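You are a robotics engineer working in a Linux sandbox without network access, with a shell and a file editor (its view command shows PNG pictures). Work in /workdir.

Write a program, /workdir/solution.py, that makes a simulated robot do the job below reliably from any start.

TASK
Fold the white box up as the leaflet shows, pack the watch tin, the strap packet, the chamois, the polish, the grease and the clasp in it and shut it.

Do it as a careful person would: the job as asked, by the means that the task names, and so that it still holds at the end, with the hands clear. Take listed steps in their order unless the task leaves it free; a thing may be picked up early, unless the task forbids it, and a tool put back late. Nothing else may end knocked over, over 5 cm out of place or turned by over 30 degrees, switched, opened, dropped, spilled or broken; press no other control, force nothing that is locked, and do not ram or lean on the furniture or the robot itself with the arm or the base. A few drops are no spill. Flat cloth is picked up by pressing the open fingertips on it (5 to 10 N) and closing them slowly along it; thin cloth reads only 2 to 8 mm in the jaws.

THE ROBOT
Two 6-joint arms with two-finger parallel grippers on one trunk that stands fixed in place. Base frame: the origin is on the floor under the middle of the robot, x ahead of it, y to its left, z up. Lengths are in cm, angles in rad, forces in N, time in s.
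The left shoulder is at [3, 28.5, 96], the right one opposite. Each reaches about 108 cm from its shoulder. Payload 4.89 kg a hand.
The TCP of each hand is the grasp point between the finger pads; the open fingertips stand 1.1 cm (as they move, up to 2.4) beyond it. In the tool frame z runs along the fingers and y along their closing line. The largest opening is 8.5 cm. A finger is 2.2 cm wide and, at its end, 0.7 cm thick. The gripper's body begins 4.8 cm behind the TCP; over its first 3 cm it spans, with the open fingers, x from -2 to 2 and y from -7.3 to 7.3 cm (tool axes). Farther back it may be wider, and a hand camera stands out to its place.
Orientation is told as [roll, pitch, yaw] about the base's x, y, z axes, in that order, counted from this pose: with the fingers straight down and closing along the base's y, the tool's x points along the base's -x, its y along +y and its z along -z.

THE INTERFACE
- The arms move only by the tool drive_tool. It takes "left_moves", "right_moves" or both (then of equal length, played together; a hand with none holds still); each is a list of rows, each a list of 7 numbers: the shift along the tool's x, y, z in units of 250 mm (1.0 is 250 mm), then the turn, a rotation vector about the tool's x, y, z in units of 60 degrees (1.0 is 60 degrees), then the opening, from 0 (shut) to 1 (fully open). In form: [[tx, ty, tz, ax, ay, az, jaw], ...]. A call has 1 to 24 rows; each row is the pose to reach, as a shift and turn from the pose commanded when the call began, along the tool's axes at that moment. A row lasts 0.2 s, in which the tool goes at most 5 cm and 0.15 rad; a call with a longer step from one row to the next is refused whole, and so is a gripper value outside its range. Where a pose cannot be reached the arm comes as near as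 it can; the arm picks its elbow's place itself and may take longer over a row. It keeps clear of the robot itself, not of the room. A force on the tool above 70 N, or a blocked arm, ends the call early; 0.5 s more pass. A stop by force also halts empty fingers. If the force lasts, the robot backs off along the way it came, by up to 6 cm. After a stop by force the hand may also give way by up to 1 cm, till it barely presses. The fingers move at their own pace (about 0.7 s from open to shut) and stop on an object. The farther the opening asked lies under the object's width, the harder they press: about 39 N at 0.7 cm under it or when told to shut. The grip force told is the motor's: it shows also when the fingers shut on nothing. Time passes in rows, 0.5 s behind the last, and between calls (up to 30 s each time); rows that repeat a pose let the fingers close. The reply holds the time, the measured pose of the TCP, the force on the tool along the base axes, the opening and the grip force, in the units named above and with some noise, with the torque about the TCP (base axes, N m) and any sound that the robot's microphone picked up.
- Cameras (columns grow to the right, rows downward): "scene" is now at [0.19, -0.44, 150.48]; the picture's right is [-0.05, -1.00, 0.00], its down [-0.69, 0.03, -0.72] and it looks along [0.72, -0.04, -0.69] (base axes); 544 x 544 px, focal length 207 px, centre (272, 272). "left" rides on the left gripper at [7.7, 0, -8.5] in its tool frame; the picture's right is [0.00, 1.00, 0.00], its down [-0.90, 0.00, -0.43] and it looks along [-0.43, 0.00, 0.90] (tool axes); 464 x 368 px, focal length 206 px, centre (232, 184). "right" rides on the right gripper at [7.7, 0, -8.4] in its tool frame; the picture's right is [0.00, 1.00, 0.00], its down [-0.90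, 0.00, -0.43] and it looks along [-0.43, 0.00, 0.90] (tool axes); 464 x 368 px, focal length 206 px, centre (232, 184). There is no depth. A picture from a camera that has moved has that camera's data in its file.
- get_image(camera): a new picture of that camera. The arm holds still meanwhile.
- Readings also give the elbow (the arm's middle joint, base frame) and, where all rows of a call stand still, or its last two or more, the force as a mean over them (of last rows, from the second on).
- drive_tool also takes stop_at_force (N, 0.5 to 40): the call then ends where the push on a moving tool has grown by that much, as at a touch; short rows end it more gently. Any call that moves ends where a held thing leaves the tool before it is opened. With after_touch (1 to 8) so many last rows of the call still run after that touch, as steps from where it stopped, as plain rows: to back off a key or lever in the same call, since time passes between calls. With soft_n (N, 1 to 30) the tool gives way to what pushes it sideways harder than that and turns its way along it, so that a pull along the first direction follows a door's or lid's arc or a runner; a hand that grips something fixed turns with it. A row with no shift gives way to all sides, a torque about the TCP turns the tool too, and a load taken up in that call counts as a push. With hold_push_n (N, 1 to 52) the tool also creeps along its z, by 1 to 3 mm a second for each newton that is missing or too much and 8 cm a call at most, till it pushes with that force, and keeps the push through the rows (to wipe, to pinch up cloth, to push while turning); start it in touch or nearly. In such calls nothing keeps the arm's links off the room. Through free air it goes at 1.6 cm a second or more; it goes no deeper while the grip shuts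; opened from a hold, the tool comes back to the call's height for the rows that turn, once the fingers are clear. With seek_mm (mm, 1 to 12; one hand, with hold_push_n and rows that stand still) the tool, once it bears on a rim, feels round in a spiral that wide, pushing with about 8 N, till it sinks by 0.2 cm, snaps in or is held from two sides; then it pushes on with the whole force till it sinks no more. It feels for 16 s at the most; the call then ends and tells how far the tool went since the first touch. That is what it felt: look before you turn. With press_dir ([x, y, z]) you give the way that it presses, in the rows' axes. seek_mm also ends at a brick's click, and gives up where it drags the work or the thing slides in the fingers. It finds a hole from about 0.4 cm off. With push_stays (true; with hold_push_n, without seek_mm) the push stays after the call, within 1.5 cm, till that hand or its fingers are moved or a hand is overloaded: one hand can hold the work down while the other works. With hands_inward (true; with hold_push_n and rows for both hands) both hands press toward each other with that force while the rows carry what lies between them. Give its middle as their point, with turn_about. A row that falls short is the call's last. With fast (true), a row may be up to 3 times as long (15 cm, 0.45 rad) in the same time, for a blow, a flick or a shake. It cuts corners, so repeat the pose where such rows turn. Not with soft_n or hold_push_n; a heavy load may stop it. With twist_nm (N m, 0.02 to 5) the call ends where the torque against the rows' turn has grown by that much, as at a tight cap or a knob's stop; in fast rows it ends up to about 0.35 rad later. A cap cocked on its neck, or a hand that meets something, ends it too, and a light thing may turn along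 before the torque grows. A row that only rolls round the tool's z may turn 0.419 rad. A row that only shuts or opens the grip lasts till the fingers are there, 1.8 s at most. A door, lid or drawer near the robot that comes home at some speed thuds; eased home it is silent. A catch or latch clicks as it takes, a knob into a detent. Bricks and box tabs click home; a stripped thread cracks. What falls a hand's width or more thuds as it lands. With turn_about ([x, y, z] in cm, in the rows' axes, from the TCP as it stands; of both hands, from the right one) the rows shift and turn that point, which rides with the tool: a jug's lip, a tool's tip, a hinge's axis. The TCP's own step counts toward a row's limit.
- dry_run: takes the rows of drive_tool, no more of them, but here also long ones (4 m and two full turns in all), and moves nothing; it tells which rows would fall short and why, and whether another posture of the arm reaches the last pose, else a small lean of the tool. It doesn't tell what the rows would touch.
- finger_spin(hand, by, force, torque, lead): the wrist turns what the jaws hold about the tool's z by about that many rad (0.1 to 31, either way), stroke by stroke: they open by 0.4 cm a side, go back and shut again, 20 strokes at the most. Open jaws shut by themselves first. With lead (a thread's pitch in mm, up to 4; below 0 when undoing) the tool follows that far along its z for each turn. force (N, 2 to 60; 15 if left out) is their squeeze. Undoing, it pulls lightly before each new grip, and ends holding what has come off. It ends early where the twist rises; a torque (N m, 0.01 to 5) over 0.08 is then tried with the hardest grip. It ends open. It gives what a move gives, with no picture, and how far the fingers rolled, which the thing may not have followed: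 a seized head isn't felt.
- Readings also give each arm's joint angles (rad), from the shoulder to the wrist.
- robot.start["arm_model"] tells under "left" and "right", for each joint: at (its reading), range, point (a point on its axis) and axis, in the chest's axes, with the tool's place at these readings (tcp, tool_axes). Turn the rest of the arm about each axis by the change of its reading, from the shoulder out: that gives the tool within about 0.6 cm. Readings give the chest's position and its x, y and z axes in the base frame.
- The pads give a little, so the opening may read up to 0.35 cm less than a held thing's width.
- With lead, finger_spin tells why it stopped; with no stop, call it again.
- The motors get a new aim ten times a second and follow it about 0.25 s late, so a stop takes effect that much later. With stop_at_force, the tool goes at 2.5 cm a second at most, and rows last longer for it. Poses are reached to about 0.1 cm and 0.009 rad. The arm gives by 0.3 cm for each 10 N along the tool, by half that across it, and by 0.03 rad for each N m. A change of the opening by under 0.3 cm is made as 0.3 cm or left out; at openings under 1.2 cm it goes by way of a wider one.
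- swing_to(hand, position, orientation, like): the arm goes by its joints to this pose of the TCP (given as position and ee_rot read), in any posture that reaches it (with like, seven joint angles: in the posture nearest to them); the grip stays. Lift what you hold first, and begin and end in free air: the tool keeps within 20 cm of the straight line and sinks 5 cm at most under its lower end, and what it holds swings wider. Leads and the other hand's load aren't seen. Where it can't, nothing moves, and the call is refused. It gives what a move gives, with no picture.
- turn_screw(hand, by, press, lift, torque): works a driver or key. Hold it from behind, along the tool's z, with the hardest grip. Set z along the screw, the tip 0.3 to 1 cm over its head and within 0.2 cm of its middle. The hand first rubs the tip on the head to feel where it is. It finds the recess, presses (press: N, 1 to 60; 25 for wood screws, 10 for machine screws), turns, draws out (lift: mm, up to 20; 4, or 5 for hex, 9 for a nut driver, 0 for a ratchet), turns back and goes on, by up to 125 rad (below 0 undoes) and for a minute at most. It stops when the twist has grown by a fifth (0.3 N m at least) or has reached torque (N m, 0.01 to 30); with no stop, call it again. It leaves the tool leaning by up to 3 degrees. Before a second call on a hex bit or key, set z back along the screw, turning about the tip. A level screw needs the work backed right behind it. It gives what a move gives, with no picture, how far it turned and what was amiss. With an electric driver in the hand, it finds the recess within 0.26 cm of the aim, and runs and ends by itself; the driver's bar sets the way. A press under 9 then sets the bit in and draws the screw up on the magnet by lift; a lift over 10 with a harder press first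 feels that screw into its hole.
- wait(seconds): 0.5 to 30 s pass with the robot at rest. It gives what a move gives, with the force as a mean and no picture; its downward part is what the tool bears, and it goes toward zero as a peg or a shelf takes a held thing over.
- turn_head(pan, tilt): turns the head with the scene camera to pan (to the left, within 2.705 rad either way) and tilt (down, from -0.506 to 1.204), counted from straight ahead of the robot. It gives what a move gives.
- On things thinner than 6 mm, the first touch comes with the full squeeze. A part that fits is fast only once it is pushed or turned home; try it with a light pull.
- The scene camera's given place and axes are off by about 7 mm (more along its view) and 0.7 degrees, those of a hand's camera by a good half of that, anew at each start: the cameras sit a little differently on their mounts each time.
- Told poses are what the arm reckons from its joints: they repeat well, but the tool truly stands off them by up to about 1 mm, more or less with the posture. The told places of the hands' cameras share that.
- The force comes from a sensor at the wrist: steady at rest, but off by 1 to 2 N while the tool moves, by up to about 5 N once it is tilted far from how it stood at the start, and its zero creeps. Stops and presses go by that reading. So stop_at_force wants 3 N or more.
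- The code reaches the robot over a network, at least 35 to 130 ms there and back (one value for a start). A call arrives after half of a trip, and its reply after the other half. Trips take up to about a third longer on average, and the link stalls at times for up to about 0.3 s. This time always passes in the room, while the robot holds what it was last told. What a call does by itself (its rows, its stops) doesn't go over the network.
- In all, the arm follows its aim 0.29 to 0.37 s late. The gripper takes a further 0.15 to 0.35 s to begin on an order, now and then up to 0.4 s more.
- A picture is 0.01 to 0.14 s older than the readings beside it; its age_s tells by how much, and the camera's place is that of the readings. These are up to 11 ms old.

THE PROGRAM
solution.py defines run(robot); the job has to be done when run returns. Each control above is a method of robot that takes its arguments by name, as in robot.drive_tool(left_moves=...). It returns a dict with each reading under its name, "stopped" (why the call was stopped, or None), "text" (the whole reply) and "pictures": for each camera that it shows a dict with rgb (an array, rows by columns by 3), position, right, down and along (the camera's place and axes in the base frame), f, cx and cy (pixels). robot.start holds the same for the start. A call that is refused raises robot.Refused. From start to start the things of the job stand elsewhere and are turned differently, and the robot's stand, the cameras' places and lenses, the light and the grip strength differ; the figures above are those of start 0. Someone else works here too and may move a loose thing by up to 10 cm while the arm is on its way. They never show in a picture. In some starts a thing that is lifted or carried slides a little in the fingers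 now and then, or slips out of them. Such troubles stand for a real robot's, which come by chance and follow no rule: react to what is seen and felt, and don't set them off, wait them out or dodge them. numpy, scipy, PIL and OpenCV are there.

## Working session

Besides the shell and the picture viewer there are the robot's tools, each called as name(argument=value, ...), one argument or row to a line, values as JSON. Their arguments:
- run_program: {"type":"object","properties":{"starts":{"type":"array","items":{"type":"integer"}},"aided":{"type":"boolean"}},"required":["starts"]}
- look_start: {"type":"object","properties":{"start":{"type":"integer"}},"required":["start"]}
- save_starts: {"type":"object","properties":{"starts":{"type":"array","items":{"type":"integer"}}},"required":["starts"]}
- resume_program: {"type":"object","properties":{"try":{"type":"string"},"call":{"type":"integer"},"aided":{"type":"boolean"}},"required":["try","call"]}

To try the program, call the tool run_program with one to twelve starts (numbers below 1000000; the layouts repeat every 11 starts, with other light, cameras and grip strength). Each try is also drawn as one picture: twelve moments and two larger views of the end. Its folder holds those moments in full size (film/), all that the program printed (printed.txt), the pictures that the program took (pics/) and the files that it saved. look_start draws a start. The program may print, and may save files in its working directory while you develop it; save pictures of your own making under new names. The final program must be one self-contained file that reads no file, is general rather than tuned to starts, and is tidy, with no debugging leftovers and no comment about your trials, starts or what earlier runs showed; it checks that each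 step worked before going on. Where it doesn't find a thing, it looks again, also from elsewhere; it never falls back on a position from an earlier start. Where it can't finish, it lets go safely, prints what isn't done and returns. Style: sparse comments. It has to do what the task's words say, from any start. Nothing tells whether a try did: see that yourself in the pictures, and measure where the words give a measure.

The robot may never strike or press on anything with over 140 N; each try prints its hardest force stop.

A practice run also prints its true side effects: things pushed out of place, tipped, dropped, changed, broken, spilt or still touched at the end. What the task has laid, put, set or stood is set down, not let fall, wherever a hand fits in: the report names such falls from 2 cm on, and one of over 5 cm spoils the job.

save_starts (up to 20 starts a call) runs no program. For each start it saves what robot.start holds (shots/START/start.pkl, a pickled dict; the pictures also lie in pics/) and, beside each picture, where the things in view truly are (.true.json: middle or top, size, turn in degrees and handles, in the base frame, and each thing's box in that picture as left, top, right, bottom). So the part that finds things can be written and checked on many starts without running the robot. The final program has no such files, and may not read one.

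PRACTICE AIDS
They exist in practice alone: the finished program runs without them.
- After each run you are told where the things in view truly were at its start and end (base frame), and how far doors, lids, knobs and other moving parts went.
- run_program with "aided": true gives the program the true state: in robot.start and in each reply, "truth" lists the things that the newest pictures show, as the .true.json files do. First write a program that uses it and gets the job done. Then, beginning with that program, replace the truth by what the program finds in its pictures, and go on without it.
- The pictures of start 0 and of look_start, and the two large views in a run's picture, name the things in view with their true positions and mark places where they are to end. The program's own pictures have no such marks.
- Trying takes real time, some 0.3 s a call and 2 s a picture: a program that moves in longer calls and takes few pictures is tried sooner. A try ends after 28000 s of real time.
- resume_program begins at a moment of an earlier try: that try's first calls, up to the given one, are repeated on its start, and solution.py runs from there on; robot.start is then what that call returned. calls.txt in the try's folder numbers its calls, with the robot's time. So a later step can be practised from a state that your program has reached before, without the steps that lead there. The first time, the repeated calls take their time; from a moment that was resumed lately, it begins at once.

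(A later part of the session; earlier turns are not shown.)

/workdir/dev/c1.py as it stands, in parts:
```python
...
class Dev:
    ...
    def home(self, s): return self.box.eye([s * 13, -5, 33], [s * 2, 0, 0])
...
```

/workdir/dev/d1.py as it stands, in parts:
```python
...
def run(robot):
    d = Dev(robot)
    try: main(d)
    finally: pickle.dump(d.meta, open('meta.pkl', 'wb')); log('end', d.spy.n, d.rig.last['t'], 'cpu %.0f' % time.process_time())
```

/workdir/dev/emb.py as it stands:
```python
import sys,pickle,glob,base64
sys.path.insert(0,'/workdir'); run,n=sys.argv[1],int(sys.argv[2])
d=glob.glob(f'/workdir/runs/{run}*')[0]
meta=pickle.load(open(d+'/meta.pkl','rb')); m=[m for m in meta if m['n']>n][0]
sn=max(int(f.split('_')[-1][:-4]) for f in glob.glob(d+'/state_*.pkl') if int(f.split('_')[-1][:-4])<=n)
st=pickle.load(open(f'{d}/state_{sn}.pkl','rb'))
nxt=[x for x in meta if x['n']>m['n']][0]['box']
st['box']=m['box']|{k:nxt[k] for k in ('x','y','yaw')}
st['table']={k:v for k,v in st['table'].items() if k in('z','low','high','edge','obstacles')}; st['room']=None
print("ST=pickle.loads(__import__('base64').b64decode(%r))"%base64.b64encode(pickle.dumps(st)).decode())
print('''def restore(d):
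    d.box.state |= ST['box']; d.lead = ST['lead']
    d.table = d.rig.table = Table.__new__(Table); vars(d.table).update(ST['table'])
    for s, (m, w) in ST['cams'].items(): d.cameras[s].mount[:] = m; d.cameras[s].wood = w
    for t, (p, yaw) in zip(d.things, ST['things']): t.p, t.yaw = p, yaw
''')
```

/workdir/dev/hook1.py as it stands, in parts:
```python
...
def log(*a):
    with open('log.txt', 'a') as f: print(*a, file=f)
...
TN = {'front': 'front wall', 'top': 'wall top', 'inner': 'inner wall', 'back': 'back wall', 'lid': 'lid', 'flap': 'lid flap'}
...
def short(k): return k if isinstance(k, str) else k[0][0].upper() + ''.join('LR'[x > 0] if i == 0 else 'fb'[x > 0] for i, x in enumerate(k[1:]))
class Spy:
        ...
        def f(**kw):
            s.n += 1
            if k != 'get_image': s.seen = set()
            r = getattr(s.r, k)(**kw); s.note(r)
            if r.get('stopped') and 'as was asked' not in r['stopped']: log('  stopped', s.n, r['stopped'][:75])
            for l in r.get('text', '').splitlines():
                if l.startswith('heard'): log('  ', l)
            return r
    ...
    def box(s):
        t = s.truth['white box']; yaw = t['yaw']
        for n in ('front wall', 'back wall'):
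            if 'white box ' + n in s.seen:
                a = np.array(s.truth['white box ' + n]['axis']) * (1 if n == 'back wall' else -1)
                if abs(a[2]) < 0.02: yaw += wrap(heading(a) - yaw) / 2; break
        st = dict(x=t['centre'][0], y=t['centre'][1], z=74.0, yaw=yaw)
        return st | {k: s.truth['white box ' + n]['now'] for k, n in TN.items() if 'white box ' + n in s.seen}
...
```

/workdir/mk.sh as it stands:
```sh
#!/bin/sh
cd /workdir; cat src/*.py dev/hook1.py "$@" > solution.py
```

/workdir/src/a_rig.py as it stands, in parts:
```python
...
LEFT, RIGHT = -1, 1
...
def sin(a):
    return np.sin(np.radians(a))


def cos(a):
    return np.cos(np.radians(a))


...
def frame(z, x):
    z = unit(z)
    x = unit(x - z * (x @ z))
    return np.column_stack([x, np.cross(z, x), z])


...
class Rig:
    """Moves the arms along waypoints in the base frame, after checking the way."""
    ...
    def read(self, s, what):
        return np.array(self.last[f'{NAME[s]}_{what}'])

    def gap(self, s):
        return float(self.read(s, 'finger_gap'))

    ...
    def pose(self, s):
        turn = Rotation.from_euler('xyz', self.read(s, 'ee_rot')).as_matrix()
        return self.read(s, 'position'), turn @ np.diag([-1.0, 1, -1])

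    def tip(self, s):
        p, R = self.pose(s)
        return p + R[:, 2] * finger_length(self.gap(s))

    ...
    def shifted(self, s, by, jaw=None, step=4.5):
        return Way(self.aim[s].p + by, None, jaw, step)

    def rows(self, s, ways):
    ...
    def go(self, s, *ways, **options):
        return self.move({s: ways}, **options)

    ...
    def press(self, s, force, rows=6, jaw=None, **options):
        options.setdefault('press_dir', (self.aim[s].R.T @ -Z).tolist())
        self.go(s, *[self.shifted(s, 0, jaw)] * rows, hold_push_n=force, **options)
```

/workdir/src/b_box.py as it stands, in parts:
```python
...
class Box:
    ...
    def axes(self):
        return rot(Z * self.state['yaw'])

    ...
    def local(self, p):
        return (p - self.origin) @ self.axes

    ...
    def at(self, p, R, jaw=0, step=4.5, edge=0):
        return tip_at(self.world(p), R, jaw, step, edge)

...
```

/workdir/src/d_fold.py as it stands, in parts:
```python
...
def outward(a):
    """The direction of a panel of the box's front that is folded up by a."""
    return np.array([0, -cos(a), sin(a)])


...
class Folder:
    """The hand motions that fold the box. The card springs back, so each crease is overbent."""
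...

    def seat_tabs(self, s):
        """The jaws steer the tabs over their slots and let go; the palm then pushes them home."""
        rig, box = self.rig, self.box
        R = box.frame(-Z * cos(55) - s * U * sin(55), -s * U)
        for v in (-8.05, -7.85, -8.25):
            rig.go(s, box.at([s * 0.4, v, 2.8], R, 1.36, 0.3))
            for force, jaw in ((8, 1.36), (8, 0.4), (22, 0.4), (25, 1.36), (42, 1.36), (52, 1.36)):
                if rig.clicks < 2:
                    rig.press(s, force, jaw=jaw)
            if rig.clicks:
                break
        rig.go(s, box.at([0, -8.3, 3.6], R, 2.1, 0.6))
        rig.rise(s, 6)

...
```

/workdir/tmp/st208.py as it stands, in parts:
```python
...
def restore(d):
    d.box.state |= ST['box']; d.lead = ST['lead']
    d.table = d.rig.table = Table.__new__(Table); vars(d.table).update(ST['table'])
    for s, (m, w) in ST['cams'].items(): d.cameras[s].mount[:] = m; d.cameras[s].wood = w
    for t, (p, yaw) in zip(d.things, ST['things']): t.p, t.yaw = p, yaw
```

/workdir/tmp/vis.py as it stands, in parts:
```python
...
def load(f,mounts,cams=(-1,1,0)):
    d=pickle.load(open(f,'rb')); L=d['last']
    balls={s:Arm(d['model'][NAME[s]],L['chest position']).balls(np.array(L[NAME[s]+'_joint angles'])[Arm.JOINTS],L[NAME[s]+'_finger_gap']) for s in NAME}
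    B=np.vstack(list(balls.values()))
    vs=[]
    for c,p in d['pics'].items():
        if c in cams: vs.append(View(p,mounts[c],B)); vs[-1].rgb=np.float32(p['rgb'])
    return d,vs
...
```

resume_program(
  try="055_start203",
  call=154,
  aided=true,
)

```text
start 203: the program ran to its end; ended at 336 s after 18 calls; force stops 0; side effects: post box is still touched; post box left side is still touched; picture: runs/056_start203/film.png
truly, at the start (base frame, cm): white box middle [78.4, 0.1, 74.1], turned -14.0 degrees; watch tin middle [94.3, -27.8, 75.1], turned -13.0 degrees; white box inside top [78.5, 0.3, 74.3], turned -14.0 degrees; strap packet middle [79.2, -29.9, 74.9], turned 124.0 degrees; chamois middle [92.4, 44.6, 74.8], turned 43.0 degrees; polish middle [69.9, -30.1, 74.9], turned -115.0 degrees; grease middle [100.0, 31.4, 74.9], turned -34.0 degrees; clasp middle [67.0, 23.3, 74.8], turned 156.0 degrees; white box left front ear middle [63.5, -7.6, 74.1], turned to -0.0 degrees (shut 90.0, open 0.0); white box left lid wing middle [72.7, 24.3, 74.1], turned to 0.0 degrees (shut 90.0, open 0.0); white box inner wall middle [74.3, -15.8, 74.1], turned to -0.0 degrees (shut 90.0, open 0.0); white box left back ear middle [69.0, 13.9, 74.1], turned to 0.0 degrees (shut 90.0, open 0.0); white box wall top middle [75.0, -13.2, 74.1], turned to -0.0 degrees (shut 90.0, open 0.0); white box front wall middle [75.7, -10.6, 74.1], turned to -0.0 degrees (shut 90.0, open 0.0); white box left side middle [66.3, 3.3, 74.1], turned to 0.0 degrees (shut 90.0, open 0.0); white box lid middle [83.8, 21.1, 74.1], turned to 0.0 degrees (shut 90.0, open 0.0)
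truly, at the end (base frame, cm): white box middle [68.0, -0.1, 74.1], turned -89.0 degrees; watch tin middle [94.3, -27.8, 75.1], turned -13.0 degrees; white box inside top [68.1, -0.1, 74.3], turned -89.0 degrees; chamois middle [92.4, 44.6, 74.8], turned 43.0 degrees; grease middle [82.2, 41.0, 74.9], turned -28.0 degrees; clasp middle [69.6, 40.3, 74.8], turned 172.0 degrees; white box left back ear middle [76.2, 7.4, 76.5], turned to 89.1 degrees (shut 90.0, open 0.0); white box left side middle [67.8, 10.0, 76.6], turned to 91.6 degrees (shut 90.0, open 0.0); white box wall top middle [59.6, -0.2, 79.0], turned to 89.3 degrees (shut 90.0, open 0.0); white box front wall middle [59.3, -0.2, 76.6], turned to 89.4 degrees (shut 90.0, open 0.0); white box inner wall middle [60.0, -0.2, 76.6], turned to 89.8 degrees (shut 90.0, open 0.0); white box right front ear middle [59.7, -7.5, 76.6], turned to 89.6 degrees (shut 90.0, open 0.0); white box back wall middle [79.1, 0.0, 74.1], turned to 0.0 degrees (shut 90.0, open 0.0); white box left front ear middle [59.5, 6.9, 76.5], turned to 89.6 degrees (shut 90.0, open 0.0); white box right side middle [68.1, -10.3, 76.6], turned to 89.2 degrees (shut 90.0, open 0.0); white box right back ear middle [76.4, -7.5, 76.6], turned to 89.0 degrees (shut 90.0, open 0.0)
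truly, parts that move: white box left front ear turns from 90 (shut) to 0 (open) degrees: -0 at the start, -62.7 to 154.7 on the way, 89.6 at the end; white box left lid wing turns from 90 (shut) to 0 (open) degrees: 0 at the start, 0 to 0 on the way, 0 at the end; white box inner wall turns from 90 (shut) to 0 (open) degrees: -0 at the start, -0 to 110.4 on the way, 89.8 at the end; white box left back ear turns from 90 (shut) to 0 (open) degrees: 0 at the start, -62.6 to 169 on the way, 89.1 at the end; white box wall top turns from 90 (shut) to 0 (open) degrees: -0 at the start, -0 to 89.3 on the way, 89.3 at the end; white box front wall turns from 90 (shut) to 0 (open) degrees: -0 at the start, -0.2 to 90.5 on the way, 89.4 at the end; white box left side turns from 90 (shut) to 0 (open) degrees: 0 at the start, 0 to 157.3 on the way, 91.6 at the end; white box lid turns from 90 (shut) to 0 (open) degrees: 0 at the start, 0 to 0 on the way, 0 at the end
```

```bash
cd /workdir; cut -c1-170 runs/056_start203/log.txt; python3 - <<'E'
import pickle
m={x['n']:x for x in pickle.load(open('/workdir/runs/055_start203/meta.pkl','rb'))}
for n in (146,155,194,199): print(n,{k:round(float(m[n]['box'][k]),2) for k in ('x','y','z','yaw')}, m[n]['truth'].get('white box',{}).get('centre'))
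E
```

```text
1 roll_wall  tip [ 10.29 -11.82   5.64] gap 8.53 g 0.1 F [ 0. -2. -1.] front=55 top=10 inner=9 SR=77 ERf=84 [0.13 0.31]
2 roll_wall  tip [ 9.64 -7.71  6.19] gap 8.53 g 0.1 F [ 0. -1.  1.] front=80 top=9 inner=8 SR=77 ERf=87 [0.13 0.31]
3 roll_wall  tip [ 8.5  -7.64  6.18] gap 8.55 g 0.1 F [ 2. -1.  0.] front=82 top=7 inner=6 SR=87 ERf=89 [0.13 0.31]
4 roll_wall  tip [ 6.44 -4.25  4.97] gap 8.61 g 1.8 F [ 3. -2.  3.] front=90 top=62 inner=12 SR=91 ERf=90 [0.13 0.31]
5 roll_wall  tip [ 1.9  -8.56  5.06] gap 8.53 g 0.5 F [-0.  1.  2.] front=90 top=65 inner=9 ERf=90 ELf=90 [0.13 0.31]
6 roll_wall  tip [ 1.91 -6.5   4.78] gap 5.67 g 0.8 F [-0. -1.  1.] front=90 top=67 inner=8 ERf=91 ELf=90 [0.13 0.31]
7 roll_wall  tip [ 1.92 -6.73  3.47] gap 3.8 g 2.8 F [1. 4. 5.] front=90 top=72 inner=40 ERf=90 ELf=90 [0.13 0.31]
8 roll_wall  tip [ 1.88 -7.45  2.88] gap 2.21 g 2.7 F [-0.  3.  7.] front=89 top=74 inner=73 ERf=90 ELf=90 [0.13 0.31]
9 roll_wall  tip [ 1.88 -7.8   2.65] gap 1.56 g 3.5 F [-3.  6.  3.] front=88 top=75 inner=89 ERf=90 ELf=90 [0.13 0.31]
10 roll_wall  tip [ 1.85 -7.98  2.57] gap 1.25 g 21.3 F [-5. 14. -0.] front=89 top=70 inner=104 ERf=90 ELf=90 [0.13 0.21]
11 seat_tabs  tip [ 0.58 -7.96  2.79] gap 1.43 g 1.6 F [ 2.  4. -1.] front=89 top=69 inner=103 ERf=90 ELf=90 [0.13 0.21]
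12 press 8 tip [ 0.59 -8.02  2.02] gap 1.4 g 1.2 F [1. 3. 2.] front=90 top=69 inner=105 ERf=90 ELf=90 [0.13 0.21]
13 press 8 tip [ 0.57 -8.11  1.95] gap 0.91 g 30.0 F [ 0. -1.  7.] front=90 top=70 inner=110 ERf=90 ELf=90 [0.13 0.31]
14 press 22 tip [ 0.58 -8.1   1.95] gap 0.91 g 30.7 F [ 1. -4. 20.] front=90 top=70 inner=110 ERf=90 ELf=90 [0.13 0.31]
15 press 25 tip [ 0.66 -8.03  1.64] gap 1.33 g 0.1 F [ 1. -3. 24.] front=90 top=72 inner=107 ERf=90 ELf=90 [0.13 0.31]
   heard: click, click
16 press 42 tip [ 0.73 -7.86  1.35] gap 1.33 g 0.2 F [ 2. -2. 42.] front=90 top=89 inner=90 ERf=90 ELf=90 [0.13 0.31]
17 seat_tabs  tip [ 0.32 -8.55  3.  ] gap 2.13 g 0.0 F [ 1.  0. -1.] front=89 top=89 inner=90 ERf=90 ELf=90 [0.13 0.31]
18 rise  tip [ 0.52 -8.44  9.11] gap 2.13 g 0.0 F [ 1.  1. -1.] front=89 top=89 inner=90 ERf=90 ELf=90 [0.13 0.31]
end 18 335.8 cpu 1
146 {'x': 67.54, 'y': 0.18, 'z': 74.05, 'yaw': 270.46} [67.6, 0.1, 74.2]
155 {'x': 67.56, 'y': 0.07, 'z': 74.05, 'yaw': 270.48} [67.7, 0.0, 74.1]
194 {'x': 67.68, 'y': 0.03, 'z': 74.05, 'yaw': 270.46} [67.8, 0.0, 74.2]
199 {'x': 67.61, 'y': -0.05, 'z': 74.05, 'yaw': 270.7} [67.8, 0.0, 74.2]
```

```bash
cd /workdir; cat > dev/m_trace.py <<'E'
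_drive = Rig.drive
def main(d):
    def drive(self, rows, options):
        why = _drive(self, rows, options); s = RIGHT; T = d.spy.truth; b = d.box
        names = [f.name for f in traceback.extract_stack()[:-1] if f.name not in ('go', 'move')]
        if 'roll_wall' not in names and 'seat_tabs' not in names: return why
        ang = ' '.join('%s=%.0f' % (short(k), T['white box ' + TN[k]]['now']) for k in ('front', 'top', 'inner') if 'white box ' + TN[k] in d.spy.seen)
        w = T.get('white box front wall')
        log(d.spy.n, names[-1][:4], options.get('hold_push_n', ''), b.local(self.tip(s)), 'e', b.axes.T @ (self.pose(s)[0] - rows[s][-1].p), 'gap', self.gap(s), 'g%.0f' % self.read(s, 'grasp_force'), 'F', (self.read(s, 'contact_force') @ b.axes).round(0), ang, b.local(np.array(w['centre']))[1].round(2) if 'white box front wall' in d.spy.seen else '')
        return why
    Rig.drive = drive
    d.upto = 6
    att = d.attempt
    d.attempt = lambda n, a: att(n, a, 1 if n.startswith('roll') else 4)
    d.run()
E
./mk.sh dev/d1.py dev/m_trace.py
```

```text
(no output)
```

run_program(
  starts=[203,208],
  aided=true,
)

```text
start 203: the program ran to its end; ended at 378 s after 193 calls; force stops 0; side effects: none; picture: runs/057_start203/film.png
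truly, at the start (base frame, cm): white box middle [78.4, 0.1, 74.1], turned -14.0 degrees; watch tin middle [94.3, -27.8, 75.1], turned -13.0 degrees; white box inside top [78.5, 0.3, 74.3], turned -14.0 degrees; strap packet middle [79.2, -29.9, 74.9], turned 124.0 degrees; chamois middle [92.4, 44.6, 74.8], turned 43.0 degrees; polish middle [69.9, -30.1, 74.9], turned -115.0 degrees; grease middle [100.0, 31.4, 74.9], turned -34.0 degrees; clasp middle [67.0, 23.3, 74.8], turned 156.0 degrees; white box left front ear middle [63.5, -7.6, 74.1], turned to -0.0 degrees (shut 90.0, open 0.0); white box left lid wing middle [72.7, 24.3, 74.1], turned to 0.0 degrees (shut 90.0, open 0.0); white box inner wall middle [74.3, -15.8, 74.1], turned to -0.0 degrees (shut 90.0, open 0.0); white box left back ear middle [69.0, 13.9, 74.1], turned to 0.0 degrees (shut 90.0, open 0.0); white box wall top middle [75.0, -13.2, 74.1], turned to -0.0 degrees (shut 90.0, open 0.0); white box front wall middle [75.7, -10.6, 74.1], turned to -0.0 degrees (shut 90.0, open 0.0); white box left side middle [66.3, 3.3, 74.1], turned to 0.0 degrees (shut 90.0, open 0.0); white box lid middle [83.8, 21.1, 74.1], turned to 0.0 degrees (shut 90.0, open 0.0)
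truly, at the end (base frame, cm): white box middle [67.5, 0.2, 74.2], turned -90.0 degrees; watch tin middle [94.3, -27.8, 75.1], turned -13.0 degrees; white box inside top [67.7, 0.2, 74.3], turned -90.0 degrees; strap packet middle [79.2, -29.9, 74.9], turned 124.0 degrees; chamois middle [92.4, 44.6, 74.8], turned 43.0 degrees; polish middle [69.9, -30.1, 74.9], turned -115.0 degrees; grease middle [83.2, 41.0, 74.9], turned -28.0 degrees; clasp middle [69.7, 40.0, 74.8], turned 171.0 degrees; white box right side middle [67.5, -10.0, 76.6], turned to 89.2 degrees (shut 90.0, open 0.0); white box right back ear middle [75.9, -7.3, 76.6], turned to 88.5 degrees (shut 90.0, open 0.0); white box wall top middle [59.1, 0.2, 79.0], turned to 89.5 degrees (shut 90.0, open 0.0); white box right front ear middle [59.1, -7.1, 76.6], turned to 89.6 degrees (shut 90.0, open 0.0); white box inner wall middle [59.5, 0.2, 76.6], turned to 89.6 degrees (shut 90.0, open 0.0); white box front wall middle [58.8, 0.2, 76.6], turned to 89.4 degrees (shut 90.0, open 0.0); white box back wall middle [78.6, 0.1, 74.2], turned to -0.0 degrees (shut 90.0, open 0.0); white box left back ear middle [75.9, 7.5, 76.5], turned to 89.3 degrees (shut 90.0, open 0.0)
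truly, parts that move: white box left front ear turns from 90 (shut) to 0 (open) degrees: -0 at the start, -46 to 155.4 on the way, 89.6 at the end; white box left lid wing turns from 90 (shut) to 0 (open) degrees: 0 at the start, 0 to 0 on the way, 0 at the end; white box inner wall turns from 90 (shut) to 0 (open) degrees: -0 at the start, -0 to 111 on the way, 89.6 at the end; white box left back ear turns from 90 (shut) to 0 (open) degrees: 0 at the start, -46 to 171.5 on the way, 89.3 at the end; white box wall top turns from 90 (shut) to 0 (open) degrees: -0 at the start, -0 to 89.5 on the way, 89.5 at the end; white box front wall turns from 90 (shut) to 0 (open) degrees: -0 at the start, -0 to 90.5 on the way, 89.4 at the end; white box left side turns from 90 (shut) to 0 (open) degrees: 0 at the start, 0 to 152.9 on the way, 91.6 at the end; white box lid turns from 90 (shut) to 0 (open) degrees: 0 at the start, 0 to 0 on the way, -0 at the end
The box is folded, packed and shut.

start 208: the program ran to its end; ended at 417 s after 209 calls; force stops 0; side effects: none; picture: runs/057_start208/film.png
truly, at the start (base frame, cm): white box middle [75.4, -19.4, 74.1], turned -17.0 degrees; watch tin middle [67.9, -44.4, 75.1], turned -146.0 degrees; white box inside top [75.4, -19.2, 74.3], turned -17.0 degrees; strap packet middle [72.5, -56.9, 74.9], turned -100.0 degrees; chamois middle [88.2, 30.7, 74.8], turned -138.0 degrees; polish middle [65.2, -55.4, 74.9], turned -154.0 degrees; grease middle [76.2, 19.5, 74.9], turned -161.0 degrees; clasp middle [64.4, 3.2, 74.8], turned 140.0 degrees; white box left lid wing middle [70.6, 4.9, 74.1], turned to 0.0 degrees (shut 90.0, open 0.0); white box left back ear middle [66.5, -5.3,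 74.1], turned to 0.0 degrees (shut 90.0, open 0.0); white box lid middle [81.6, 1.3, 74.1], turned to 0.0 degrees (shut 90.0, open 0.0); white box lid flap middle [84.4, 11.0, 74.1], turned to 0.0 degrees (shut 90.0, open 0.0); white box back wall middle [78.6, -8.8, 74.1], turned to -0.0 degrees (shut 90.0, open 0.0); white box left front ear middle [60.2, -26.6, 74.1], turned to -0.0 degrees (shut 90.0, open 0.0); white box left side middle [63.4, -15.8, 74.1], turned to 0.0 degrees (shut 90.0, open 0.0); white box inner wall middle [70.7, -35.2, 74.1], turned to -0.0 degrees (shut 90.0, open 0.0)
truly, at the end (base frame, cm): white box middle [62.7, 0.0, 74.2], turned -90.0 degrees; watch tin middle [80.6, -47.5, 75.1], turned -148.0 degrees; white box inside top [62.9, 0.0, 74.3], turned -90.0 degrees; strap packet middle [72.5, -56.9, 74.9], turned -100.0 degrees; chamois middle [88.2, 30.7, 74.8], turned -138.0 degrees; polish middle [65.2, -55.4, 74.9], turned -154.0 degrees; grease middle [76.7, 24.0, 74.9], turned -158.0 degrees; clasp middle [65.6, 24.5, 74.8], turned 158.0 degrees; white box right side middle [62.8, -10.6, 76.5], turned to 81.3 degrees (shut 90.0, open 0.0); white box left side middle [62.7, 10.5, 76.5], turned to 80.7 degrees (shut 90.0, open 0.0); white box right front ear middle [54.3, -7.7, 77.0], turned to 86.1 degrees (shut 90.0, open 0.0); white box left front ear middle [54.1, 7.6, 77.0], turned to 85.0 degrees (shut 90.0, open 0.0); white box left back ear middle [71.0, 7.9, 77.0], turned to 90.3 degrees (shut 90.0, open 0.0); white box right back ear middle [71.2, -7.8, 76.9], turned to 88.7 degrees (shut 90.0, open 0.0); white box inner wall middle [53.4, -0.1, 79.4], turned to 65.8 degrees (shut 90.0, open 0.0); white box left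 lid wing middle [84.6, 11.6, 74.2], turned to 0.0 degrees (shut 90.0, open 0.0)
truly, parts that move: white box left lid wing turns from 90 (shut) to 0 (open) degrees: 0 at the start, 0 to 0 on the way, 0 at the end; white box left back ear turns from 90 (shut) to 0 (open) degrees: 0 at the start, -46.7 to 168.8 on the way, 90.3 at the end; white box lid turns from 90 (shut) to 0 (open) degrees: 0 at the start, 0 to 0.2 on the way, -0 at the end; white box lid flap turns from 90 (shut) to 0 (open) degrees: 0 at the start, 0 to 0 on the way, 0 at the end; white box back wall turns from 90 (shut) to 0 (open) degrees: -0 at the start, -0.4 to 0.2 on the way, -0 at the end; white box left front ear turns from 90 (shut) to 0 (open) degrees: -0 at the start, -46.8 to 155.6 on the way, 85 at the end; white box left side turns from 90 (shut) to 0 (open) degrees: 0 at the start, 0 to 153.1 on the way, 80.7 at the end; white box inner wall turns from 90 (shut) to 0 (open) degrees: -0 at the start, -0 to 111.4 on the way, 65.8 at the end
Trying to roll the front wall over and lock it: the front stands at 52 degrees.
Not done: roll the front wall over and lock it
```

```bash
cd /workdir; for r in 203 208; do sed -n '/== roll/,$p' runs/057_start$r/log.txt | grep -v "left the tool\|touch" | sed 's/  */ /g; s/\[ /[/g' | cut -c1-150 | tail -n +8 | head -32; echo; done; grep -n -i "slot\|tab" /workdir/start0/pics/*.json | head -3
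```

```text
160 roll [1.79 -8.65 5.05] e [-0.01 -0.07 0.12] gap 8.53 g0 F [-1. 1. 2.] front=90 top=65 inner=9 -8.31
161 roll [1.82 -6.49 4.76] e [0.02 -0.12 0.05] gap 5.64 g0 F [-1. -1. 1.] front=90 top=67 inner=8 -8.31
162 roll [1.78 -6.69 3.44] e [-0.03 0.16 0.21] gap 3.77 g3 F [0. 4. 4.] front=89 top=73 inner=40 -8.41
163 roll [1.76 -7.43 2.88] e [-0.03 0.14 0.28] gap 2.24 g4 F [-1. 4. 5.] front=89 top=75 inner=71 -8.41
164 roll [1.74 -7.8 2.66] e [-0.06 0.18 0.12] gap 1.56 g4 F [0. 1. 2.] front=88 top=75 inner=89 -8.41
165 roll [1.75 -7.81 2.66] e [-0.05 0.17 0.12] gap 1.56 g3 F [-3. 5. 2.] front=88 top=75 inner=89 -8.41
166 roll [1.72 -7.99 2.6 ] e [-0.08 0.37 0.02] gap 1.2 g23 F [-3. 13. -0.] front=89 top=69 inner=104 -8.41
167 seat [0.49 -7.94 2.82] e [0.09 0.1 0.01] gap 1.4 g2 F [2. 4. 1.] front=89 top=68 inner=103 -8.41
168 pres 8 [0.45 -8.01 2.17] e [0.05 0.03 -0.64] gap 1.4 g1 F [0. 3. 2.] front=89 top=69 inner=105 -8.41
169 pres 8 [0.47 -8.1 2.06] e [0.03 -0.04 -0.06] gap 0.91 g32 F [0. -1. 7.] front=90 top=70 inner=111 -8.41
170 pres 22 [0.47 -8.09 2.06] e [0.07 -0. 0.13] gap 0.91 g32 F [0. -3. 22.] front=90 top=69 inner=111 -8.41
171 pres 25 [0.6 -8.02 1.68] e [0.25 -0.01 0.12] gap 1.33 g0 F [1. -2. 25.] front=90 top=70 inner=109 -8.41
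172 pres 42 [0.67 -7.95 1.54] e [0.25 0.01 0.41] gap 1.33 g0 F [3. -3. 42.] front=90 top=70 inner=109 -8.41
173 pres 52 [0.69 -7.93 1.49] e [0.38 -0.03 0.84] gap 1.33 g0 F [4. -4. 51.] front=90 top=70 inner=109 -8.41
174 seat [0.5 -8.08 2.19] e [0.15 -0.2 -0.7 ] gap 1.33 g0 F [-6. -0. 6.] front=90 top=70 inner=109 -8.41
175 pres 8 [0.57 -8.05 2.2 ] e [0.22 -0.18 -0.69] gap 1.33 g0 F [-5. -1. 8.] front=90 top=70 inner=109 -8.41
176 pres 8 [0.58 -8.04 2.21] e [-0.06 -0. 0.12] gap 0.96 g31 F [-2. 1. 9.] front=90 top=69 inner=111 -8.31
177 pres 22 [0.59 -8.04 2.21] e [0.01 0.03 0.15] gap 0.91 g31 F [-2. -1. 20.] front=90 top=69 inner=111 -8.31
178 pres 25 [0.64 -8.05 2.06] e [0.1 -0.03 0.25] gap 1.33 g0 F [-1. -2. 24.] front=90 top=70 inner=109 -8.31
179 pres 42 [0.73 -7.95 1.9 ] e [0.2 0.06 0.34] gap 1.33 g0 F [-2. -4. 40.] front=90 top=70 inner=109 -8.31
180 pres 52 [0.79 -7.89 1.81] e [0.28 -0.01 0.72] gap 1.33 g0 F [-2. -5. 50.] front=90 top=70 inner=109 -8.31
181 seat [0.67 -8.17 2.23] e [0.33 0.15 -0.67] gap 1.35 g2 F [-1. 13. 6.] front=90 top=70 inner=109 -8.31
182 pres 8 [0.66 -8.17 2.23] e [0.32 0.13 -0.67] gap 1.35 g1 F [-1. 10. 8.] front=90 top=70 inner=109 -8.31
183 pres 8 [0.62 -8.06 2.21] e [-0.01 0.23 0.13] gap 0.91 g33 F [-2. 12. 8.] front=90 top=69 inner=111 -8.41
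184 pres 22 [0.62 -8.07 2.21] e [0. 0.17 0.14] gap 0.91 g33 F [-2. 10. 21.] front=90 top=69 inner=111 -8.41
185 pres 25 [0.68 -8.19 2.02] e [0.13 0.06 0.24] gap 1.4 g0 F [-2. 7. 24.] front=90 top=73 inner=106 -8.41
 heard: click, click
186 pres 42 [0.76 -8.15 1.71] e [0.18 0.14 0.19] gap 1.4 g0 F [-1. 7. 41.] front=89 top=89 inner=90 -8.41
187 seat [0.23 -8.51 2.95] e [0.3 -0.2 -0.75] gap 2.13 g0 F [1. 2. -1.] front=89 top=90 inner=90 -8.41
188 rise [0.6 -8.4 9. ] e [0.67 -0.08 -0.7 ] gap 2.13 g0 F [0. 1. -0.] front=89 top=90 inner=90 -8.41
 look 193 over_tray q 0.77 67.4 0.2 269.8 err [0.02 -0.12 0.07] -0.2 ERf=84/90
 front q [0.77 0.49] clicks 2 err [0.02 -0.12 0.07] -0.2 ERf=84/90

172 roll [1.69 -8.49 5.05] e [-0.11 0.09 0.12] gap 8.53 g0 F [-1. 1. 3.] front=90 top=65 inner=9 -8.41
173 roll [1.7 -6.4 4.74] e [-0.1 -0.02 0.04] gap 5.64 g1 F [-2. -1. 1.] front=90 top=69 inner=7 -8.41
174 roll [1.76 -6.68 3.72] e [-0.04 0.16 0.49] gap 3.76 g2 F [-2. 0. 3.] front=89 top=74 inner=34 -8.41
175 roll [1.75 -6.81 3.39] e [-0.06 0.05 0.17] gap 3.76 g2 F [-3. 2. 6.] front=89 top=74 inner=40 -8.41
176 roll [1.8 -7.49 2.61] e [-0. 0.1 0.02] gap 2.16 g3 F [-2. -0. 3.] front=88 top=76 inner=74 -8.41
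177 roll [1.81 -7.5 2.62] e [0.01 0.09 0.03] gap 2.2 g3 F [-0. 3. 2.] front=88 top=76 inner=74 -8.41
178 roll [1.77 -7.88 2.55] e [-0.04 0.1 0.01] gap 1.4 g7 F [0. 6. 2.] front=89 top=76 inner=93 -8.41
179 roll [1.73 -8.05 2.58] e [-0.07 0.3 0.01] gap 1.2 g20 F [-3. 14. 0.] front=89 top=69 inner=105 -8.51
180 seat [0.42 -8. 2.84] e [0.02 0.05 0.04] gap 1.4 g2 F [-2. 5. 2.] front=89 top=68 inner=103 -8.51
181 pres 8 [0.39 -7.96 2.55] e [-0.01 0.08 -0.25] gap 1.4 g2 F [-3. 5. 4.] front=89 top=69 inner=103 -8.51
182 pres 8 [0.38 -8.14 2.46] e [-0.04 -0.1 -0.03] gap 0.92 g31 F [-3. -3. 10.] front=90 top=69 inner=111 -8.51
183 pres 22 [0.39 -8.13 2.45] e [0.01 -0.03 0.16] gap 0.92 g30 F [-3. -4. 21.] front=90 top=69 inner=111 -8.51
184 pres 25 [0.51 -8.02 1.66] e [0.15 0.03 -0.33] gap 1.32 g1 F [-2. 1. 25.] front=90 top=70 inner=106 -8.51
185 pres 42 [0.57 -7.98 1.49] e [0.18 0.04 0.37] gap 1.32 g0 F [-4. -2. 41.] front=90 top=70 inner=105 -8.51
186 pres 52 [0.61 -7.96 1.43] e [0.23 -0.02 0.77] gap 1.32 g1 F [-2. -2. 51.] front=90 top=70 inner=105 -8.51
187 seat [0.54 -7.96 2.23] e [0.2 -0.09 -0.67] gap 1.36 g2 F [-6. 1. 3.] front=90 top=69 inner=104 -8.51
188 pres 8 [0.54 -7.94 2.22] e [0.21 -0.07 -0.68] gap 1.4 g2 F [-8. 0. 7.] front=90 top=69 inner=104 -8.51
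189 pres 8 [0.54 -8.11 2.2 ] e [-0.16 -0.15 0.08] gap 0.92 g32 F [-5. -4. 8.] front=90 top=69 inner=111 -8.41
190 pres 22 [0.55 -8.1 2.2 ] e [-0.06 -0.06 0.11] gap 0.92 g32 F [-5. -6. 22.] front=90 top=69 inner=111 -8.41
191 pres 25 [0.65 -8.03 1.97] e [0.09 -0.04 0.22] gap 1.32 g0 F [-6. -4. 25.] front=90 top=69 inner=109 -8.41
192 pres 42 [0.73 -7.92 1.81] e [0.07 0.03 0.32] gap 1.32 g0 F [-6. -7. 43.] front=90 top=69 inner=109 -8.41
193 pres 52 [0.76 -7.93 1.73] e [0.18 -0.12 0.76] gap 1.32 g0 F [-3. -7. 53.] front=90 top=69 inner=109 -8.41
194 seat [0.62 -8.18 2.24] e [0.29 0.11 -0.66] gap 1.36 g2 F [-4. 8. 1.] front=90 top=70 inner=109 -8.41
195 pres 8 [0.63 -8.19 2.23] e [0.3 0.1 -0.68] gap 1.36 g2 F [-5. 6. 8.] front=90 top=70 inner=109 -8.41
196 pres 8 [0.63 -8.09 2.26] e [-0.07 0.16 0.15] gap 0.92 g32 F [-5. 9. 8.] front=90 top=69 inner=111 -8.41
197 pres 22 [0.64 -8.1 2.25] e [-0.08 0.14 0.11] gap 0.92 g32 F [-6. 7. 23.] front=90 top=69 inner=111 -8.41
198 pres 25 [0.68 -8.19 2.06] e [0.01 0.04 0.25] gap 1.32 g1 F [-3. 6. 24.] front=90 top=70 inner=109 -8.41
199 pres 42 [0.74 -8.19 1.85] e [0.11 0.07 0.29] gap 1.32 g0 F [-5. 4. 41.] front=90 top=70 inner=109 -8.41
200 pres 52 [0.76 -8.17 1.76] e [0.18 0.08 0.7 ] gap 1.32 g0 F [-3. 1. 52.] front=90 top=70 inner=109 -8.41
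201 seat [0.24 -8.38 2.97] e [0.32 -0.06 -0.75] gap 2.16 g2 F [-4. 6. -0.] front=89 top=67 inner=106 -8.41
202 rise [0.58 -8.4 9.04] e [0.66 -0.07 -0.68] gap 2.12 g0 F [-4. 2. 1.] front=52 top=42 inner=66 -9.91
 look 207 over_tray q 0.83 62.7 -0.0 270.4 err [0.04 0.03 0.18] 0.1 inner=57/66
```

```bash
cd /workdir; cat > dev/tr.py <<'E'
_drive = Rig.drive
def trace(d):
    def drive(self, rows, options):
        why = _drive(self, rows, options); s = RIGHT; T = d.spy.truth; b = d.box
        f, t, i = (T['white box ' + TN[k]]['now'] if 'white box ' + TN[k] in T else np.nan for k in ('front', 'top', 'inner'))
        tab = [0, -8.68, .15] + 4.77 * outward(f) + .7 * outward(f + t) + 4.99 * outward(f + t + i)
        R = b.axes.T @ self.pose(s)[1]
        log(d.spy.n, options.get('hold_push_n', '-'), b.local(self.tip(s)), 'lean %.0f' % np.degrees(np.arccos(-R[2, 2])), 'gap', self.gap(s), 'g%.0f' % self.read(s, 'grasp_force'), 'F', (self.read(s, 'contact_force') @ b.axes).round(0), 'M', (self.read(s, 'torque') @ b.axes)[:2], '%.1f %.1f %.1f' % (f, t, i), 'tab', tab[1:])
        return why
    Rig.drive = drive
E
cat > dev/m_seat.py <<'E'
def main(d):
    restore(d); trace(d); rig = d.rig; s = RIGHT; box = d.box
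    rig.aim[s] = rig.aim[s]._replace(jaw=0.4)
    rig.press(s, 22, jaw=0.4)
    rig.press(s, 25, jaw=1.36)
    rig.press(s, 42)
    for dv in (-0.15, -0.15, -0.15, 0.45):
        if rig.clicks: return
        rig.go(s, *[rig.shifted(s, box.axes @ V * dv)] * 4, hold_push_n=42, press_dir=(rig.aim[s].R.T @ -Z).tolist())
    for f, j in ((42, 0.4), (52, 0.4), (52, 1.36), (52, 1.36)):
        if rig.clicks: return
        rig.press(s, f, jaw=j)
E
python3 dev/emb.py 057_start208 166 > tmp/st208.py; grep " look" runs/057_start208/log.txt | tail -2;  ./mk.sh dev/d1.py tmp/st208.py dev/tr.py dev/m_seat.py
```

```text
 look 167 over_tray q 0.76 62.7 0.1 270.1 err [0.02 0.01 0.18] 0.1 SL=88/92
 look 207 over_tray q 0.83 62.7 -0.0 270.4 err [0.04 0.03 0.18] 0.1 inner=57/66
```

resume_program(
  try="057_start208",
  call=190,
  aided=true,
)

```text
start 208: the program ran to its end; ended at 401 s after 10 calls; force stops 0; side effects: post box is still touched; post box roll is still touched; post box left side is still touched; picture: runs/058_start208/film.png
truly, at the start (base frame, cm): white box middle [75.4, -19.4, 74.1], turned -17.0 degrees; watch tin middle [67.9, -44.4, 75.1], turned -146.0 degrees; white box inside top [75.4, -19.2, 74.3], turned -17.0 degrees; strap packet middle [72.5, -56.9, 74.9], turned -100.0 degrees; chamois middle [88.2, 30.7, 74.8], turned -138.0 degrees; polish middle [65.2, -55.4, 74.9], turned -154.0 degrees; grease middle [76.2, 19.5, 74.9], turned -161.0 degrees; clasp middle [64.4, 3.2, 74.8], turned 140.0 degrees; white box left lid wing middle [70.6, 4.9, 74.1], turned to 0.0 degrees (shut 90.0, open 0.0); white box left back ear middle [66.5, -5.3, 74.1], turned to 0.0 degrees (shut 90.0, open 0.0); white box lid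 middle [81.6, 1.3, 74.1], turned to 0.0 degrees (shut 90.0, open 0.0); white box lid flap middle [84.4, 11.0, 74.1], turned to 0.0 degrees (shut 90.0, open 0.0); white box back wall middle [78.6, -8.8, 74.1], turned to -0.0 degrees (shut 90.0, open 0.0); white box left front ear middle [60.2, -26.6, 74.1], turned to -0.0 degrees (shut 90.0, open 0.0); white box left side middle [63.4, -15.8, 74.1], turned to 0.0 degrees (shut 90.0, open 0.0); white box inner wall middle [70.7, -35.2, 74.1], turned to -0.0 degrees (shut 90.0, open 0.0)
truly, at the end (base frame, cm): white box middle [63.0, -0.1, 74.1], turned -90.0 degrees; watch tin middle [80.6, -47.5, 75.1], turned -148.0 degrees; white box inside top [63.2, -0.1, 74.3], turned -90.0 degrees; chamois middle [88.2, 30.7, 74.8], turned -138.0 degrees; grease middle [76.7, 24.0, 74.9], turned -158.0 degrees; clasp middle [65.6, 24.5, 74.8], turned 158.0 degrees; white box inner wall middle [55.1, -0.2, 76.5], turned to 87.2 degrees (shut 90.0, open 0.0); white box front wall middle [54.4, -0.2, 76.5], turned to 90.5 degrees (shut 90.0, open 0.0); white box wall top middle [54.7, -0.2, 78.9], turned to 91.9 degrees (shut 90.0, open 0.0); white box left back ear middle [71.3, 7.3, 76.5], turned to 90.3 degrees (shut 90.0, open 0.0); white box right front ear middle [54.7, -7.4, 76.6], turned to 90.1 degrees (shut 90.0, open 0.0); white box left side middle [63.0, 9.9, 76.6], turned to 91.6 degrees (shut 90.0, open 0.0); white box back wall middle [74.1, -0.1, 74.2], turned to -0.0 degrees (shut 90.0, open 0.0); white box left front ear middle [54.7, 7.0, 76.5], turned to 90.1 degrees (shut 90.0, open 0.0); white box right side middle [63.1, -10.3, 76.6], turned to 89.5 degrees (shut 90.0, open 0.0); white box right back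 ear middle [71.4, -7.6, 76.6], turned to 88.7 degrees (shut 90.0, open 0.0)
truly, parts that move: white box left lid wing turns from 90 (shut) to 0 (open) degrees: 0 at the start, 0 to 0 on the way, 0 at the end; white box left back ear turns from 90 (shut) to 0 (open) degrees: 0 at the start, -46.7 to 168.8 on the way, 90.3 at the end; white box lid turns from 90 (shut) to 0 (open) degrees: 0 at the start, 0 to 0.2 on the way, -0 at the end; white box lid flap turns from 90 (shut) to 0 (open) degrees: 0 at the start, 0 to 0 on the way, 0 at the end; white box back wall turns from 90 (shut) to 0 (open) degrees: -0 at the start, -0.4 to 0.2 on the way, -0 at the end; white box left front ear turns from 90 (shut) to 0 (open) degrees: -0 at the start, -46.8 to 155.6 on the way, 90.1 at the end; white box left side turns from 90 (shut) to 0 (open) degrees: 0 at the start, 0 to 153.1 on the way, 91.6 at the end; white box inner wall turns from 90 (shut) to 0 (open) degrees: -0 at the start, -0 to 111.5 on the way, 87.2 at the end
```

```bash
cd /workdir; sed 's/  */ /g; s/\[ /[/g' $(ls -d runs/* | tail -1)/log.txt | cut -c1-170
```

```text
1 22 [0.55 -8.08 2.17] lean 58 gap 0.92 g31 F [-5. -6. 23.] M [0.02 -1. ] 90.2 68.6 111.5 tab [-8.04 0.18]
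2 25 [0.65 -8. 1.97] lean 56 gap 1.32 g0 F [-4. -5. 25.] M [0.03 -1.58] 90.1 69.1 109.3 tab [-7.89 0.18]
3 42 [0.73 -7.95 1.81] lean 55 gap 1.32 g0 F [-5. -7. 42.] M [0.07 -2.4 ] 90.1 69.3 109.2 tab [-7.89 0.18]
4 42 [0.75 -7.98 1.79] lean 55 gap 1.32 g0 F [-5. -1. 43.] M [-0.01 -2.5 ] 89.9 69.5 108.9 tab [-7.89 0.18]
5 42 [0.74 -8.04 1.78] lean 55 gap 1.32 g0 F [-5. 3. 44.] M [-0.06 -2.5 ] 89.8 69.8 108.6 tab [-7.88 0.18]
6 42 [0.73 -8.11 1.79] lean 55 gap 1.32 g0 F [-5. 8. 40.] M [-0.15 -2.37] 89.7 69.9 108.4 tab [-7.87 0.18]
7 42 [0.72 -7.99 1.8 ] lean 55 gap 1.32 g0 F [-3. -6. 41.] M [0.08 -2.33] 89.9 69.7 108.6 tab [-7.88 0.18]
8 42 [0.72 -8.07 1.81] lean 56 gap 0.92 g26 F [-2. -6. 42.] M [-0.09 -2.29] 89.9 71.0 109.1 tab [-8.03 0.16]
9 52 [0.71 -8.05 1.8 ] lean 56 gap 0.92 g25 F [-2. -7. 53.] M [-0.18 -2.43] 89.9 71.5 108.7 tab [-8.03 0.15]
 heard: click, click
10 52 [0.77 -7.85 1.55] lean 55 gap 1.32 g0 F [-5. 0. 51.] M [-0.12 -2.82] 90.5 91.9 87.2 tab [-7.9 -0.1]
end 10 401.0 cpu 1
```

```bash
cd /workdir; python3 - <<'E'
import sys,re; sys.path.insert(0,'tmp')
s=open('src/d_fold.py').read()
a=s.index('    def seat_tabs'); b=s.index("        rig.go(s, box.at([0, -8.3, 3.6]")
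s=s[:a]+'''    def seat_tabs(self, s):
        """The jaws hold the tabs over their slots till the palm bears down fully, and then let them go home."""
        rig, box = self.rig, self.box
        R = box.frame(-Z * cos(55) - s * U * sin(55), -s * U)
        rig.go(s, box.at([s * 0.4, -8.05, 2.8], R, 1.36, 0.3))
        for squeezed in (0.4, 0.7, 0.4):
            for force, jaw in ((20, 1.36), (8, squeezed), (52, squeezed), (52, 1.36)):
                if rig.clicks < 2:
                    rig.press(s, force, 7, jaw)
'''+s[b:]
open('src/d_fold.py','w').write(s)
E
cat > dev/m_trace.py <<'E'
def main(d):
    seat = Folder.seat_tabs
    def seat2(self, s):
        trace(d); seat(self, s); Rig.drive = _drive
    Folder.seat_tabs = seat2
    d.upto = 6
    att = d.attempt
    d.attempt = lambda n, a: att(n, a, 1 if n.startswith('roll') else 4)
    d.run()
E
./mk.sh dev/d1.py dev/tr.py dev/m_trace.py
```

```text
(no output)
```

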